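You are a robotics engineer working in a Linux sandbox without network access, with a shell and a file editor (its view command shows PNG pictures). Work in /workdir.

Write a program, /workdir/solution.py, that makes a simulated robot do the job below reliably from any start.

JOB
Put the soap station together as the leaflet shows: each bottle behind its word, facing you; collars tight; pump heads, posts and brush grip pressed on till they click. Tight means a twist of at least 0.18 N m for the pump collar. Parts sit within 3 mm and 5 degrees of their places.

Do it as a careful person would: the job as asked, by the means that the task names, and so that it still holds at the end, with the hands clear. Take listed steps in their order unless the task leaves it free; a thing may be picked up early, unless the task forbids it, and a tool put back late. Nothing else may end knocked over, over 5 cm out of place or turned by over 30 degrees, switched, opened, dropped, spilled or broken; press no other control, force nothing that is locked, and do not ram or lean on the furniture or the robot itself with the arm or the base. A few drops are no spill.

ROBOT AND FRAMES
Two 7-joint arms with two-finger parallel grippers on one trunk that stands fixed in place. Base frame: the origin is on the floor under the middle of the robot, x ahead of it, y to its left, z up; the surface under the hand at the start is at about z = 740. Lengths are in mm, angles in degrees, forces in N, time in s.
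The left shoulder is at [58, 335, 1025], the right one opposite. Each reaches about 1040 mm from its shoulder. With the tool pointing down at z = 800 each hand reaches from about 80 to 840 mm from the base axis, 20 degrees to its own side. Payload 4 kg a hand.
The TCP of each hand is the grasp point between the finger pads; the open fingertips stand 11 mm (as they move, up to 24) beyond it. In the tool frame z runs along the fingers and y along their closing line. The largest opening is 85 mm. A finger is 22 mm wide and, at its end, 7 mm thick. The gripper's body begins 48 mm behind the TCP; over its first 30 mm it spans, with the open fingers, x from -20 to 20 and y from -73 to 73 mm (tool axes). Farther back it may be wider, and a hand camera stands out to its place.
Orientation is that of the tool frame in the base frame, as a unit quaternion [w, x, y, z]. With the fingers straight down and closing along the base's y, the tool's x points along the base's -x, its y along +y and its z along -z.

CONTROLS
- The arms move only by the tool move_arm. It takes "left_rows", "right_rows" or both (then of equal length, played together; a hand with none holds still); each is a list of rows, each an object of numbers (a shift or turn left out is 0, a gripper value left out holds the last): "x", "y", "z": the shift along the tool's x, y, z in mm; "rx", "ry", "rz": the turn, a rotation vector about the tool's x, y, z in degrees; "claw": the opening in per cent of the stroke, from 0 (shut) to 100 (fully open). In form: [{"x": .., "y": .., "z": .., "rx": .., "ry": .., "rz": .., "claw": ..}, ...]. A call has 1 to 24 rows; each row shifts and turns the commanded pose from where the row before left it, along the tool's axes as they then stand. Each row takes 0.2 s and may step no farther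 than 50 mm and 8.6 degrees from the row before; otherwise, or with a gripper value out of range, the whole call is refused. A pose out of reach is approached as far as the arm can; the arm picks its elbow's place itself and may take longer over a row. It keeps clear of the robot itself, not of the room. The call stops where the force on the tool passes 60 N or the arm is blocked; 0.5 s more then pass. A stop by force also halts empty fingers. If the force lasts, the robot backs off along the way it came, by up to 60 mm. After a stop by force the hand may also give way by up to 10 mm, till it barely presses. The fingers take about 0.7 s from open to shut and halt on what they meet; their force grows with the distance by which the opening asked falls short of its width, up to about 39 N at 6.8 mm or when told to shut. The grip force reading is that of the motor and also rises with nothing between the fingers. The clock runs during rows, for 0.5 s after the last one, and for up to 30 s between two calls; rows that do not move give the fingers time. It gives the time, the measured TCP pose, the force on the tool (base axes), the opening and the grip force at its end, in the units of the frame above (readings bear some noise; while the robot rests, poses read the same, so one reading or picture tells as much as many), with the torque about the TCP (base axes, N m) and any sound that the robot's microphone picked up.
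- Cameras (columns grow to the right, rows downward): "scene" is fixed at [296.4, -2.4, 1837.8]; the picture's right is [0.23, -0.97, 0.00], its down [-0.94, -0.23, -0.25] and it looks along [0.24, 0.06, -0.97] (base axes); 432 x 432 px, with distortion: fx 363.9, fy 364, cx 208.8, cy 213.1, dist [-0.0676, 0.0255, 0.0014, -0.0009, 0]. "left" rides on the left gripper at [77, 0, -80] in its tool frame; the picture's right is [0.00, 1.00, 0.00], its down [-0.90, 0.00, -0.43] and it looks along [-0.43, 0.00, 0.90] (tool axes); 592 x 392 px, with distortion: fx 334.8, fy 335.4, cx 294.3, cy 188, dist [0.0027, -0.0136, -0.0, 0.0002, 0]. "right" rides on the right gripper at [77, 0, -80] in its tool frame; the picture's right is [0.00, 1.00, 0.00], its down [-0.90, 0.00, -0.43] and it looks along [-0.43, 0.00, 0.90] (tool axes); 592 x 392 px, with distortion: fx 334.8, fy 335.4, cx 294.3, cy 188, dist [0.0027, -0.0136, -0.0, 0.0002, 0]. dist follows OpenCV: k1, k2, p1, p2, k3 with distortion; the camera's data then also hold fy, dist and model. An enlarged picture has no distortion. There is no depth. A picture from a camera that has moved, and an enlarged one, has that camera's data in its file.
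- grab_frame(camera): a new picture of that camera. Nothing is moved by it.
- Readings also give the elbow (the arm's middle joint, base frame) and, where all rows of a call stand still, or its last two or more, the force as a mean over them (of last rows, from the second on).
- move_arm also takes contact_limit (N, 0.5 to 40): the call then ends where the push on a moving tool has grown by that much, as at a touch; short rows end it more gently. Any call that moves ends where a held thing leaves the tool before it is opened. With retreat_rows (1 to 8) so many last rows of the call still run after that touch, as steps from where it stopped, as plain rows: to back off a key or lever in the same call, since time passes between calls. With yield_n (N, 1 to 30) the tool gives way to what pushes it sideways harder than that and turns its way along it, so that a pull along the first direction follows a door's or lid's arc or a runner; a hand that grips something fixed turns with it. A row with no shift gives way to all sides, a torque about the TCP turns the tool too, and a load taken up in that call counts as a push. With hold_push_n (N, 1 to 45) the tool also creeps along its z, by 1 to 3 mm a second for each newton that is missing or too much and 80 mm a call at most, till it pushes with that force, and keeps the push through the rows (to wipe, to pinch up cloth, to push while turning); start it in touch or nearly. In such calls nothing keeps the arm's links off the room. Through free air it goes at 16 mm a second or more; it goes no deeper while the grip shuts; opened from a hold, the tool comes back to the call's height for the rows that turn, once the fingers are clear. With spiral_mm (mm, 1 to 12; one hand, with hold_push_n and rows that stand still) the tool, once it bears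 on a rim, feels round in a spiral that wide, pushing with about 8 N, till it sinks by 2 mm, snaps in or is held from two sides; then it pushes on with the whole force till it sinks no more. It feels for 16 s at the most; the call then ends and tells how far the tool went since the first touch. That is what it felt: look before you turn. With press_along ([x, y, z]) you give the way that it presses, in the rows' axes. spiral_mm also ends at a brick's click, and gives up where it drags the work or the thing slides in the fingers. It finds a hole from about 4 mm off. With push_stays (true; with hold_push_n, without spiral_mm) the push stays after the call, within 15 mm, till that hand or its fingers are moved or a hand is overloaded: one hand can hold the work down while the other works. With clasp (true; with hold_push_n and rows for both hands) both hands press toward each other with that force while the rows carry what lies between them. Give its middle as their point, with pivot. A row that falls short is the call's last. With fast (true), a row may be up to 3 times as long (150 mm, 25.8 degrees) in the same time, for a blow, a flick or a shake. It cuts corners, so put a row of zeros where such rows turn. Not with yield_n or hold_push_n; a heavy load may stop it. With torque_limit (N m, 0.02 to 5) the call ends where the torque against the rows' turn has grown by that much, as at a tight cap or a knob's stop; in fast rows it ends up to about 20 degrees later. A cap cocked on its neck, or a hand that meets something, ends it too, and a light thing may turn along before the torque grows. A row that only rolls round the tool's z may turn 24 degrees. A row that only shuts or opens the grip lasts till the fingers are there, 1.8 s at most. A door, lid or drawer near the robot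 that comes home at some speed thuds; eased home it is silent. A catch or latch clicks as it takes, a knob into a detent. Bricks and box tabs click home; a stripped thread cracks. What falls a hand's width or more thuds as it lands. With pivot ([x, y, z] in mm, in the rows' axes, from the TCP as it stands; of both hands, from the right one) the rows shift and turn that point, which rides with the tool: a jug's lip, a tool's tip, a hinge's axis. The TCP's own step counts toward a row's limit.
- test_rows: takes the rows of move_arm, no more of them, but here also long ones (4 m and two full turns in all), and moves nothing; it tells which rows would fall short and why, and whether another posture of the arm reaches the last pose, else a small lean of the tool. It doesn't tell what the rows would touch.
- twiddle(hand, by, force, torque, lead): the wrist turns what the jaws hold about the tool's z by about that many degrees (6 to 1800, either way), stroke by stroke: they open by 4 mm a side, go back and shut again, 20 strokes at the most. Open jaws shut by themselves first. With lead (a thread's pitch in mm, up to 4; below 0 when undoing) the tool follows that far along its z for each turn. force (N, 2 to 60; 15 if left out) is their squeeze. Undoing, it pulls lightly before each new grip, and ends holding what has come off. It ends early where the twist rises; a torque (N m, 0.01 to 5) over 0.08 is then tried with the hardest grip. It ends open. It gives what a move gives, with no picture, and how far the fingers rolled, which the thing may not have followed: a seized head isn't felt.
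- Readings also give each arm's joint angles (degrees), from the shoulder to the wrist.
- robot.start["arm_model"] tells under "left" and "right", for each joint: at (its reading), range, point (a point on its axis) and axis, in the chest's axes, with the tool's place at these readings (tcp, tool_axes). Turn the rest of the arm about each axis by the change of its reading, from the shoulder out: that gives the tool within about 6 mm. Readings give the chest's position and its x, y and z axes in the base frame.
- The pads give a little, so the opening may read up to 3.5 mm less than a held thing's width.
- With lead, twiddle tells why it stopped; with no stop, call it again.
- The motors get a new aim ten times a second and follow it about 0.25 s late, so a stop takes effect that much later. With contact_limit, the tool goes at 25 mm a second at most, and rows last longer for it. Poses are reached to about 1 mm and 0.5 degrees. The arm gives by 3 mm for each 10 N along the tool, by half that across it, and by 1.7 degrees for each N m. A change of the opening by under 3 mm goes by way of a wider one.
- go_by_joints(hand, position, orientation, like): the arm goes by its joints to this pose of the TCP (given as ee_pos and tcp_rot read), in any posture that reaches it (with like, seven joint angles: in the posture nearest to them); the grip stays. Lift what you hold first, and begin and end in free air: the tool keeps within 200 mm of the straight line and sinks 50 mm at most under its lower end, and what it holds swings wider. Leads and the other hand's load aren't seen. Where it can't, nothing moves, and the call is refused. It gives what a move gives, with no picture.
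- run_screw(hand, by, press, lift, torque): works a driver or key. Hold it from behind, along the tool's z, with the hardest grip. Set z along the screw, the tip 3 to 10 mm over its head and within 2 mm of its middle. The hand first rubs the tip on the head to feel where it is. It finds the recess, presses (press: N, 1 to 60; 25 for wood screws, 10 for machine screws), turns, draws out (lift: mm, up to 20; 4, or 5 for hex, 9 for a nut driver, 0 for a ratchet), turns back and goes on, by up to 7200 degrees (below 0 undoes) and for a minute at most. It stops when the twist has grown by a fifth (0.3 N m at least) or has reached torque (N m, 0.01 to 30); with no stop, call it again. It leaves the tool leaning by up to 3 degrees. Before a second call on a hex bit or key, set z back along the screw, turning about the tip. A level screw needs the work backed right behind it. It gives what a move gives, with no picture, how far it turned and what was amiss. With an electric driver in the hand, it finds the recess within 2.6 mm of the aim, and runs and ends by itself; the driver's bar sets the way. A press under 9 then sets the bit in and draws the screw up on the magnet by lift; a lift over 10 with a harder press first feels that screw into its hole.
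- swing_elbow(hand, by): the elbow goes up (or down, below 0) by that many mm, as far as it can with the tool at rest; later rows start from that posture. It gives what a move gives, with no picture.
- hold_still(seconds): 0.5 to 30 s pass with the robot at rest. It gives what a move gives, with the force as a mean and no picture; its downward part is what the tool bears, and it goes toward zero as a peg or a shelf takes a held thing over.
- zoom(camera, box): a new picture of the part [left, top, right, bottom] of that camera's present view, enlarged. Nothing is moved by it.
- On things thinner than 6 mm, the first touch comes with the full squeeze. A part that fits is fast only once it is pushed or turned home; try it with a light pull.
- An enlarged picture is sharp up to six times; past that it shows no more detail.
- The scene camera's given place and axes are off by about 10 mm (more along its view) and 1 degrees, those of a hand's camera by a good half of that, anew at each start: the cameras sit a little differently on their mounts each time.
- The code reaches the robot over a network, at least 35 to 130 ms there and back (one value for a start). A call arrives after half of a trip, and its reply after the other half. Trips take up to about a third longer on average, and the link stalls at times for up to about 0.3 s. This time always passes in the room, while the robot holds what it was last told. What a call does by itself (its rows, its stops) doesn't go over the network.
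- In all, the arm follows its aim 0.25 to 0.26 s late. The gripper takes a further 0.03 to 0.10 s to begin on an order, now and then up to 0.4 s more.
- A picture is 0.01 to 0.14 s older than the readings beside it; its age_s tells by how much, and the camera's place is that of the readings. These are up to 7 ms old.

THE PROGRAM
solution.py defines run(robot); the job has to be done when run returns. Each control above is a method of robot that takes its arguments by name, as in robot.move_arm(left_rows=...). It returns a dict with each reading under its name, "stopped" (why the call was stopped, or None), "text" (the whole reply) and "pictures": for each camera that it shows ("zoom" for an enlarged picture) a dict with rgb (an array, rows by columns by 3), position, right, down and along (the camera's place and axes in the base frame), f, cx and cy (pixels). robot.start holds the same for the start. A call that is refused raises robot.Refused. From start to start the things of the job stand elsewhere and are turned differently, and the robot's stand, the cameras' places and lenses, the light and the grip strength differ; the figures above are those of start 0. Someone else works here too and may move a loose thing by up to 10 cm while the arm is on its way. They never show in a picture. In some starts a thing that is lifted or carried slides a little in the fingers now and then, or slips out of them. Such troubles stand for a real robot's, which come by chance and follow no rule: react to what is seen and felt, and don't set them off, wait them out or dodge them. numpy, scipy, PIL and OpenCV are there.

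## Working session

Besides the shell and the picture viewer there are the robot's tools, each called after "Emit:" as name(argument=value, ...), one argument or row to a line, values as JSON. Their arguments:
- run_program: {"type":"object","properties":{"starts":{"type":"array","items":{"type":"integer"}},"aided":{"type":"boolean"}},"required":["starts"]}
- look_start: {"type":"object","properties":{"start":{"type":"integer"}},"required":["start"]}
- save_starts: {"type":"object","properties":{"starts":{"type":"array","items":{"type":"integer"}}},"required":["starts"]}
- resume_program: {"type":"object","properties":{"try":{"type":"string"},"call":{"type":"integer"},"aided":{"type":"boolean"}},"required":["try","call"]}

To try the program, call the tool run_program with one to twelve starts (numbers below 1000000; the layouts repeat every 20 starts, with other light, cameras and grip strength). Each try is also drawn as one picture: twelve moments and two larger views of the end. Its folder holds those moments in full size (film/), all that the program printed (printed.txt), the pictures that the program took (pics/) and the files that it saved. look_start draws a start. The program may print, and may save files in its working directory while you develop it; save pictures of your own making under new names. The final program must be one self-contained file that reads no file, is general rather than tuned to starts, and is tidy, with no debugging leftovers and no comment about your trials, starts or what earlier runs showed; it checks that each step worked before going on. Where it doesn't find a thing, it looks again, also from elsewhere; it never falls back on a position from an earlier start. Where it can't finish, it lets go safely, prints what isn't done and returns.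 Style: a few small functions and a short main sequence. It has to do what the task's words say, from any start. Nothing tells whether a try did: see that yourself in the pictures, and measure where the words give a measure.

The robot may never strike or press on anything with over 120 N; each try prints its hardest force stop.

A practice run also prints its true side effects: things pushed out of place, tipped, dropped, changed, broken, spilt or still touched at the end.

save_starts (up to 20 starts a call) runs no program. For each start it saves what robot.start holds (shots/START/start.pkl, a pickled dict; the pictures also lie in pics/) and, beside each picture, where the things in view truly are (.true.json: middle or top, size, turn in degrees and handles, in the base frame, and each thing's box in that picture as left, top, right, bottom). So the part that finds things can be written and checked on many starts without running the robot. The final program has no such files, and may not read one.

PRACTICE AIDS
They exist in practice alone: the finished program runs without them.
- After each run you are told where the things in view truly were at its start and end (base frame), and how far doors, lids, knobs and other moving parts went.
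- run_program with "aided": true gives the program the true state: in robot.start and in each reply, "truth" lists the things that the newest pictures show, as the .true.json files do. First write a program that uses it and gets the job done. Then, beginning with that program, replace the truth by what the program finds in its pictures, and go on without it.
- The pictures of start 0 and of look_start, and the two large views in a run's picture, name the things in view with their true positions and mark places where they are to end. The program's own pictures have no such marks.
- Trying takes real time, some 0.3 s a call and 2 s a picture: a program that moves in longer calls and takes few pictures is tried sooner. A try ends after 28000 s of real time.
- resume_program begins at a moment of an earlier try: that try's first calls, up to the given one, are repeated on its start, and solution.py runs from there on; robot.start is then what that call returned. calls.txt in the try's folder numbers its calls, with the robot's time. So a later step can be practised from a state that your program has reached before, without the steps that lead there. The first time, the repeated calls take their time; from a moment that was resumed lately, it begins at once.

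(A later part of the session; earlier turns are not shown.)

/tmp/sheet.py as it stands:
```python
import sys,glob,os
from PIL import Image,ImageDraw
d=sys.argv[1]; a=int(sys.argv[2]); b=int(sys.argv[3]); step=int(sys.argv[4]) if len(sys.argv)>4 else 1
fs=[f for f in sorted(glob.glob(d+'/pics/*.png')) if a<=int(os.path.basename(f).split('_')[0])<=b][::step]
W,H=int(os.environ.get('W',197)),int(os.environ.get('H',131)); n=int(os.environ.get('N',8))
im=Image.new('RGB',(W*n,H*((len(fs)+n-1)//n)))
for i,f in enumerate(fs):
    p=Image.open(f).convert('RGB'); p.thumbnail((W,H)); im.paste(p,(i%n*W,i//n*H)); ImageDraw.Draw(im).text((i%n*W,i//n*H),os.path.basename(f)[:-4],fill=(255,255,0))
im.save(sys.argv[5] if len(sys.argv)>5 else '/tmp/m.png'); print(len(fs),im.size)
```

View /tmp/m1.png

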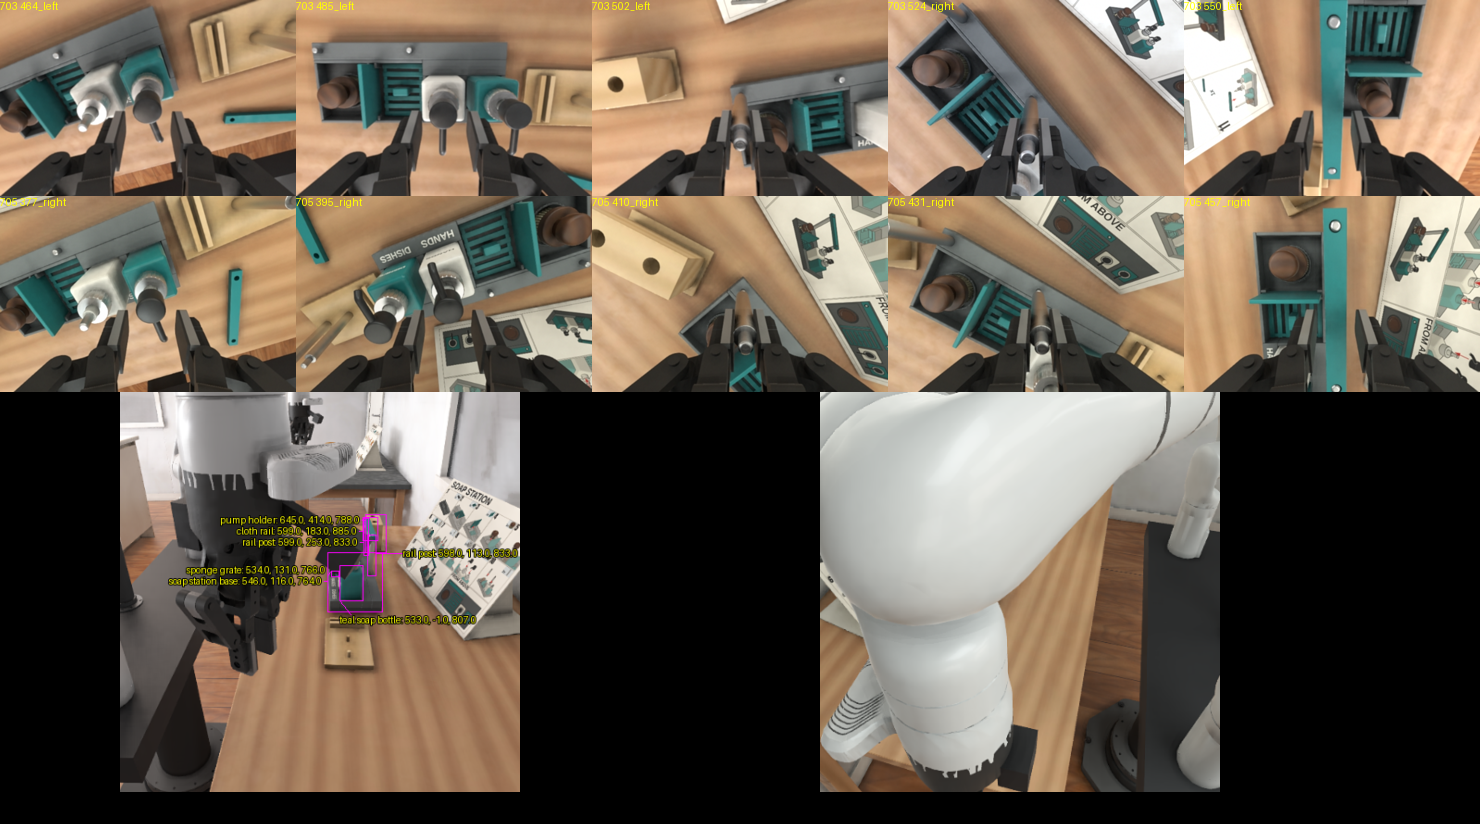

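View /tmp/m2.png

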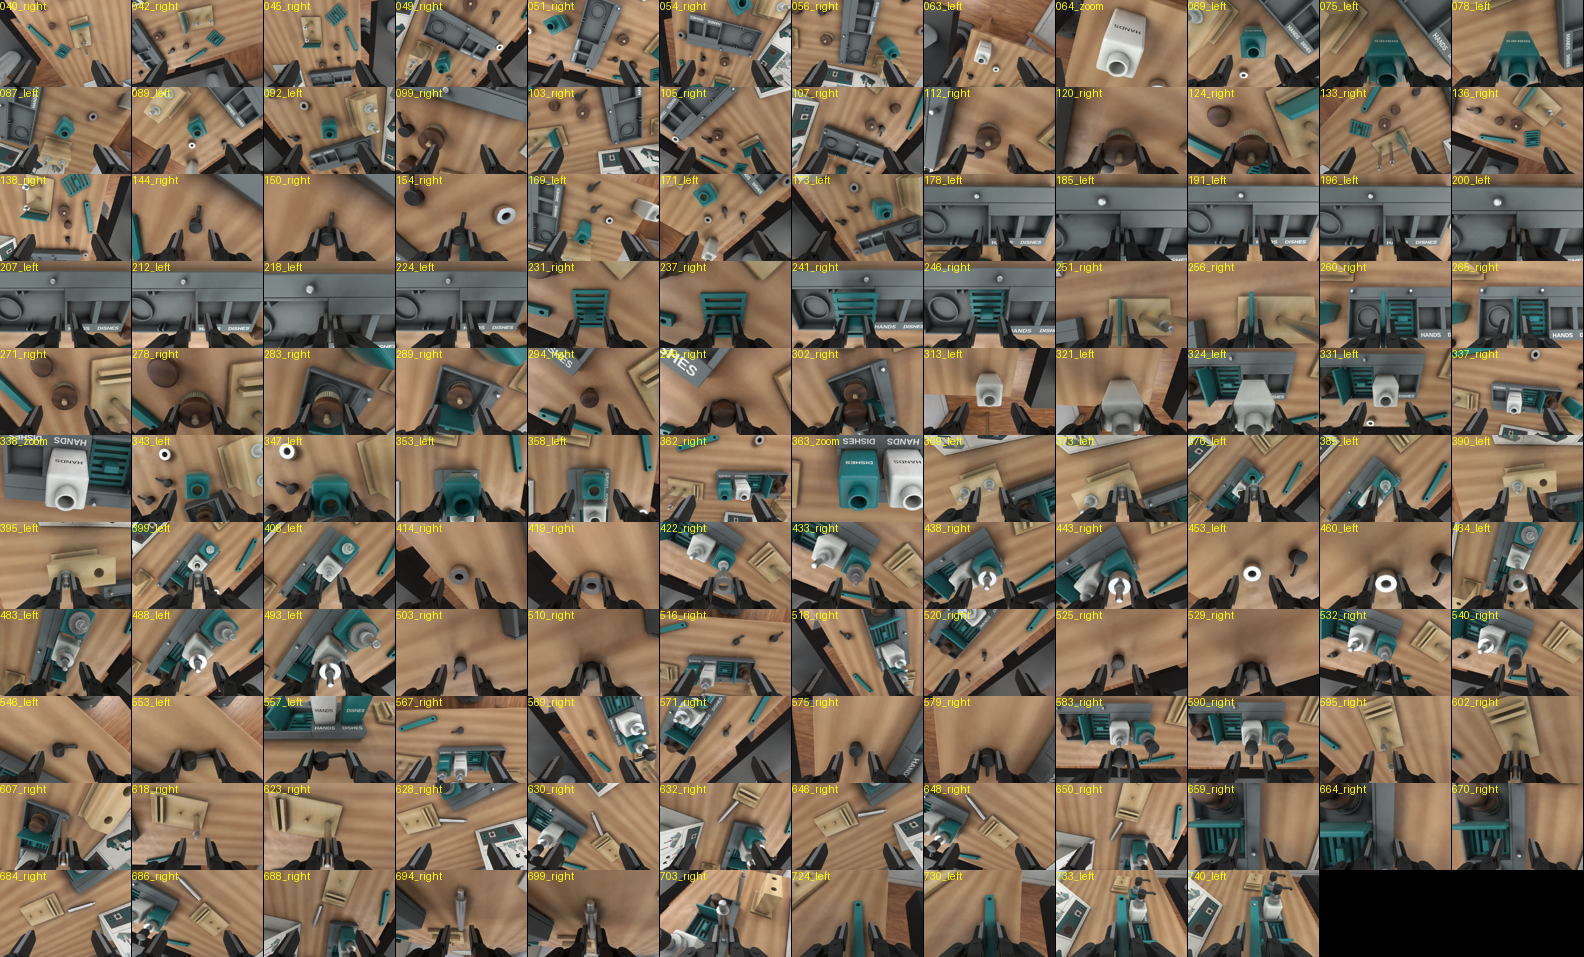

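```bash
cd /workdir
for s in 042_start694 042_start698 042_start699 043_start703 042_start696 042_start693; do W=132 H=87 N=12 python /tmp/sheet.py runs/$s 45 900 1 /tmp/s_$s.png; done
python - <<'E'
from PIL import Image
for k,(a,b) in enumerate((('042_start694','042_start698'),('042_start699','043_start703'),('042_start696','042_start693'))):
    A,B=Image.open(f'/tmp/s_{a}.png'),Image.open(f'/tmp/s_{b}.png')
    im=Image.new('RGB',(A.width,A.height+B.height+14),(255,0,0)); im.paste(A,(0,0)); im.paste(B,(0,A.height+14)); im.save(f'/tmp/m{k+1}.png')
E
for d in runs/042_start* runs/043_start*; do echo -n "$(basename $d):$(ls $d/pics/*.png | wc -l) "; done
```

```text
85 (1584, 696)
77 (1584, 609)
99 (1584, 783)
98 (1584, 783)
101 (1584, 783)
98 (1584, 783)
042_start690:90 042_start691:96 042_start692:90 042_start693:116 042_start694:103 042_start695:92 042_start696:119 042_start697:105 042_start698:95 042_start699:115 043_start700:88 043_start701:92 043_start702:94 043_start703:116 043_start704:104 043_start705:92 043_start706:90 043_start707:94 043_start708:96 043_start709:146 
```

View /tmp/m1.png

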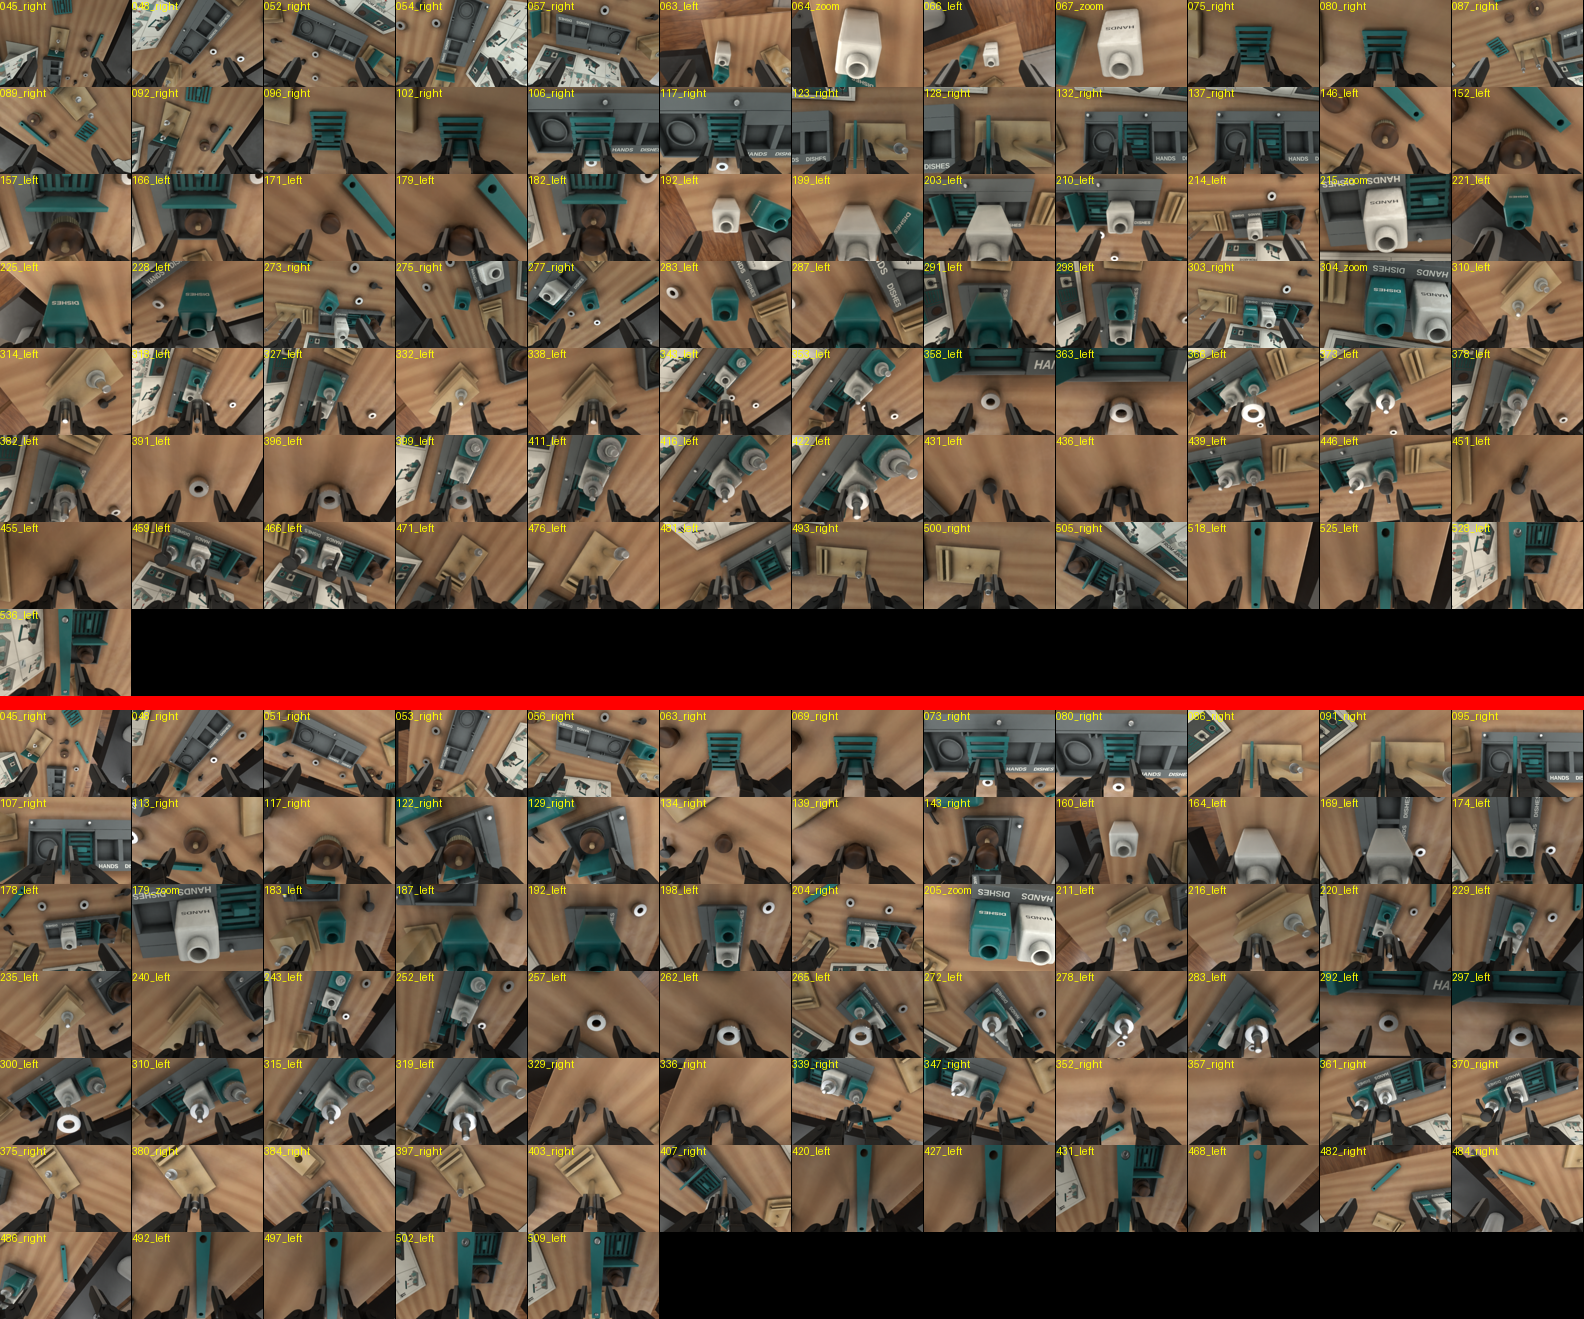

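View /tmp/m2.png

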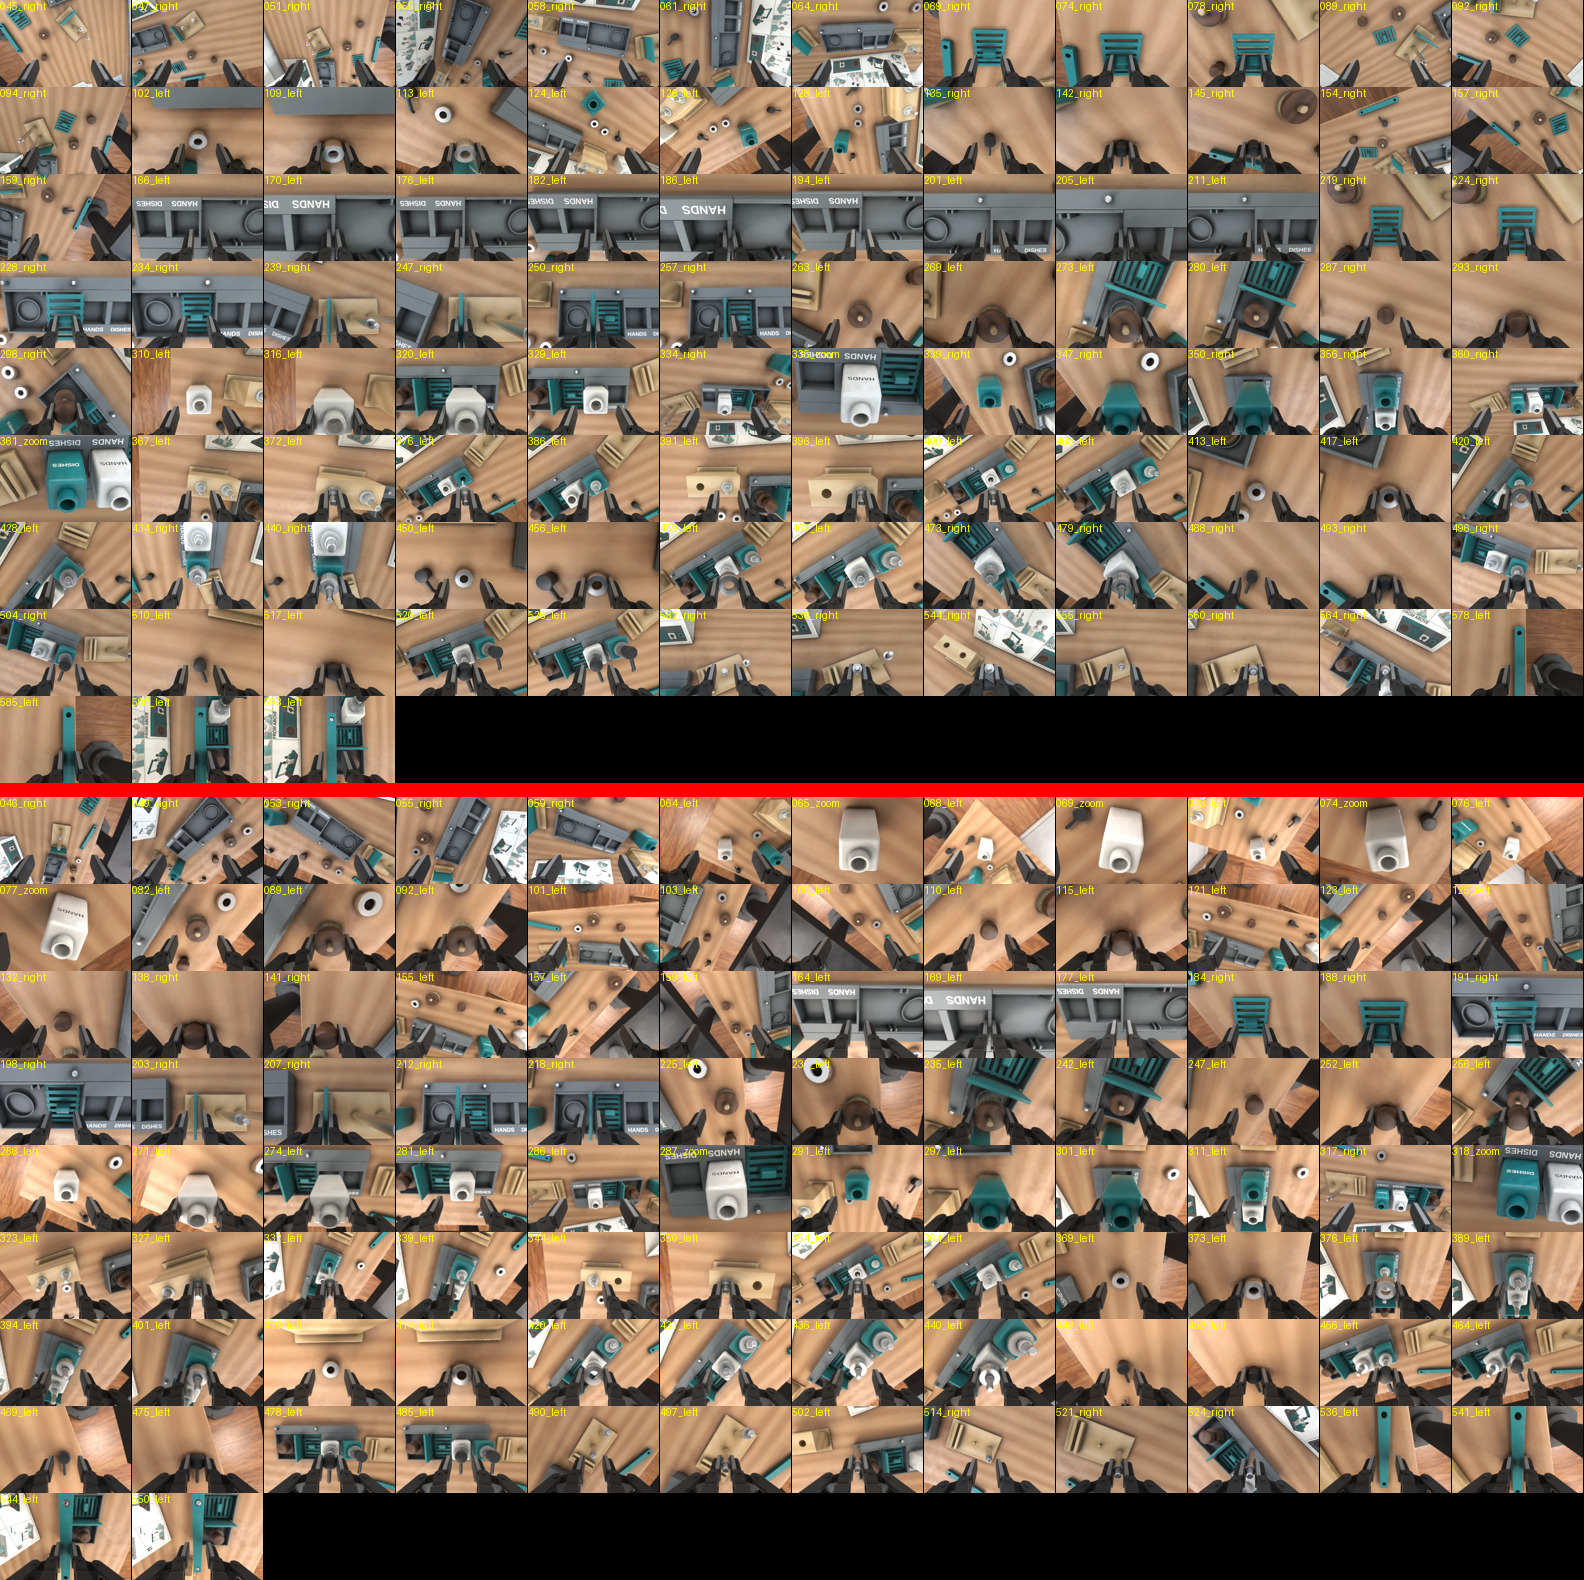

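View /tmp/m3.png

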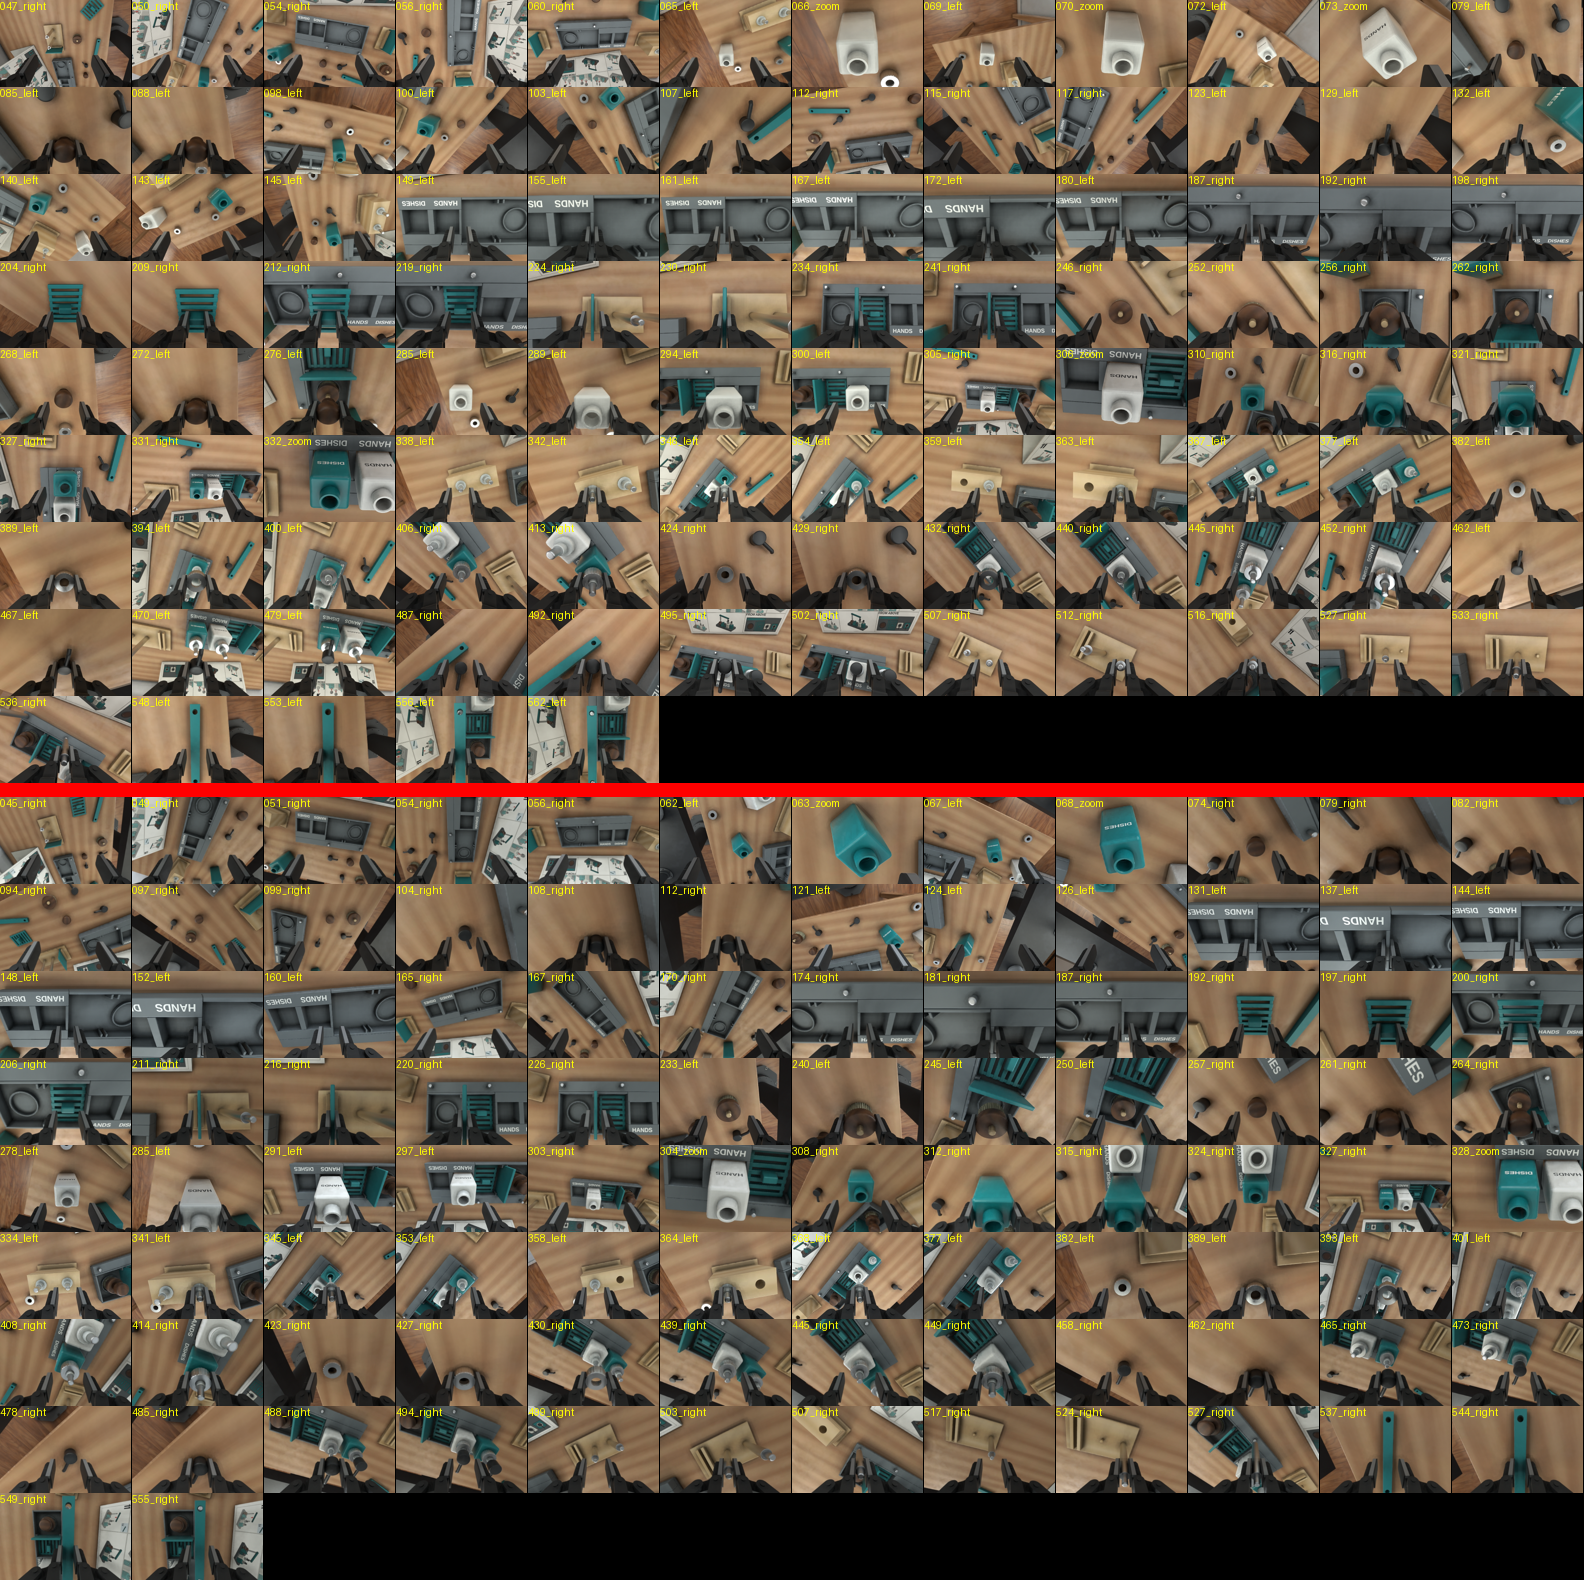

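```bash
cd /workdir && md5sum solution.py runs/042_start690/solution.py runs/043_start709/solution.py && python dev/lint.py; grep -nE "open\(|pickle|imwrite|imread|truth|\blog\(|TODO|DEBUG|np\.(load|save)" solution.py; grep -n "print(" solution.py; wc -l solution.py; tail -32 solution.py
```

```text
7391342077550a4fabda2722dda8f6bf  solution.py
7391342077550a4fabda2722dda8f6bf  runs/042_start690/solution.py
7391342077550a4fabda2722dda8f6bf  runs/043_start709/solution.py
367:# Ranges of log(R/G), log(G/B) and log(G), each counted from the table's own colour.
393:        self.image = np.log(cv2.GaussianBlur(rgb, (0, 0), 0.7).clip(0) + 20)
396:        red, green, blue = np.log(cv2.GaussianBlur(rgb, (0, 0), 1).clip(0) + 4).transpose(2, 0, 1)
1628:        print(f"Not done: bringing the hands clear ({trouble}).")
1636:        print(f"Not done: {', '.join(name for name, _, _ in todo)} ({trouble}).")
1637 solution.py

def assemble(bench, todo):
    """Take the leaflet's steps in their order, striking each off the list when it is done."""
    survey(bench)
    face_base(bench)
    while todo:
        _, kind, seat = todo[0]
        persist(bench, mount, kind, seat)
        if kind is COLLAR:
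            persist(bench, tighten, bench.mounted[-1])
        if kind is HEAD:
            persist(bench, point_spout, bench.mounted[-1])
        todo.pop(0)


def withdraw(bench):
    """Put down whatever is held and bring both hands clear."""
    try:
        put_back(bench)
        for arm in bench.arms:
            bench.park(arm)
    except Exception as trouble:
        print(f"Not done: bringing the hands clear ({trouble}).")


def run(robot):
    bench, todo = Bench(robot), list(STEPS)
    try:
        assemble(bench, todo)
    except Exception as trouble:
        print(f"Not done: {', '.join(name for name, _, _ in todo)} ({trouble}).")
    withdraw(bench)
```

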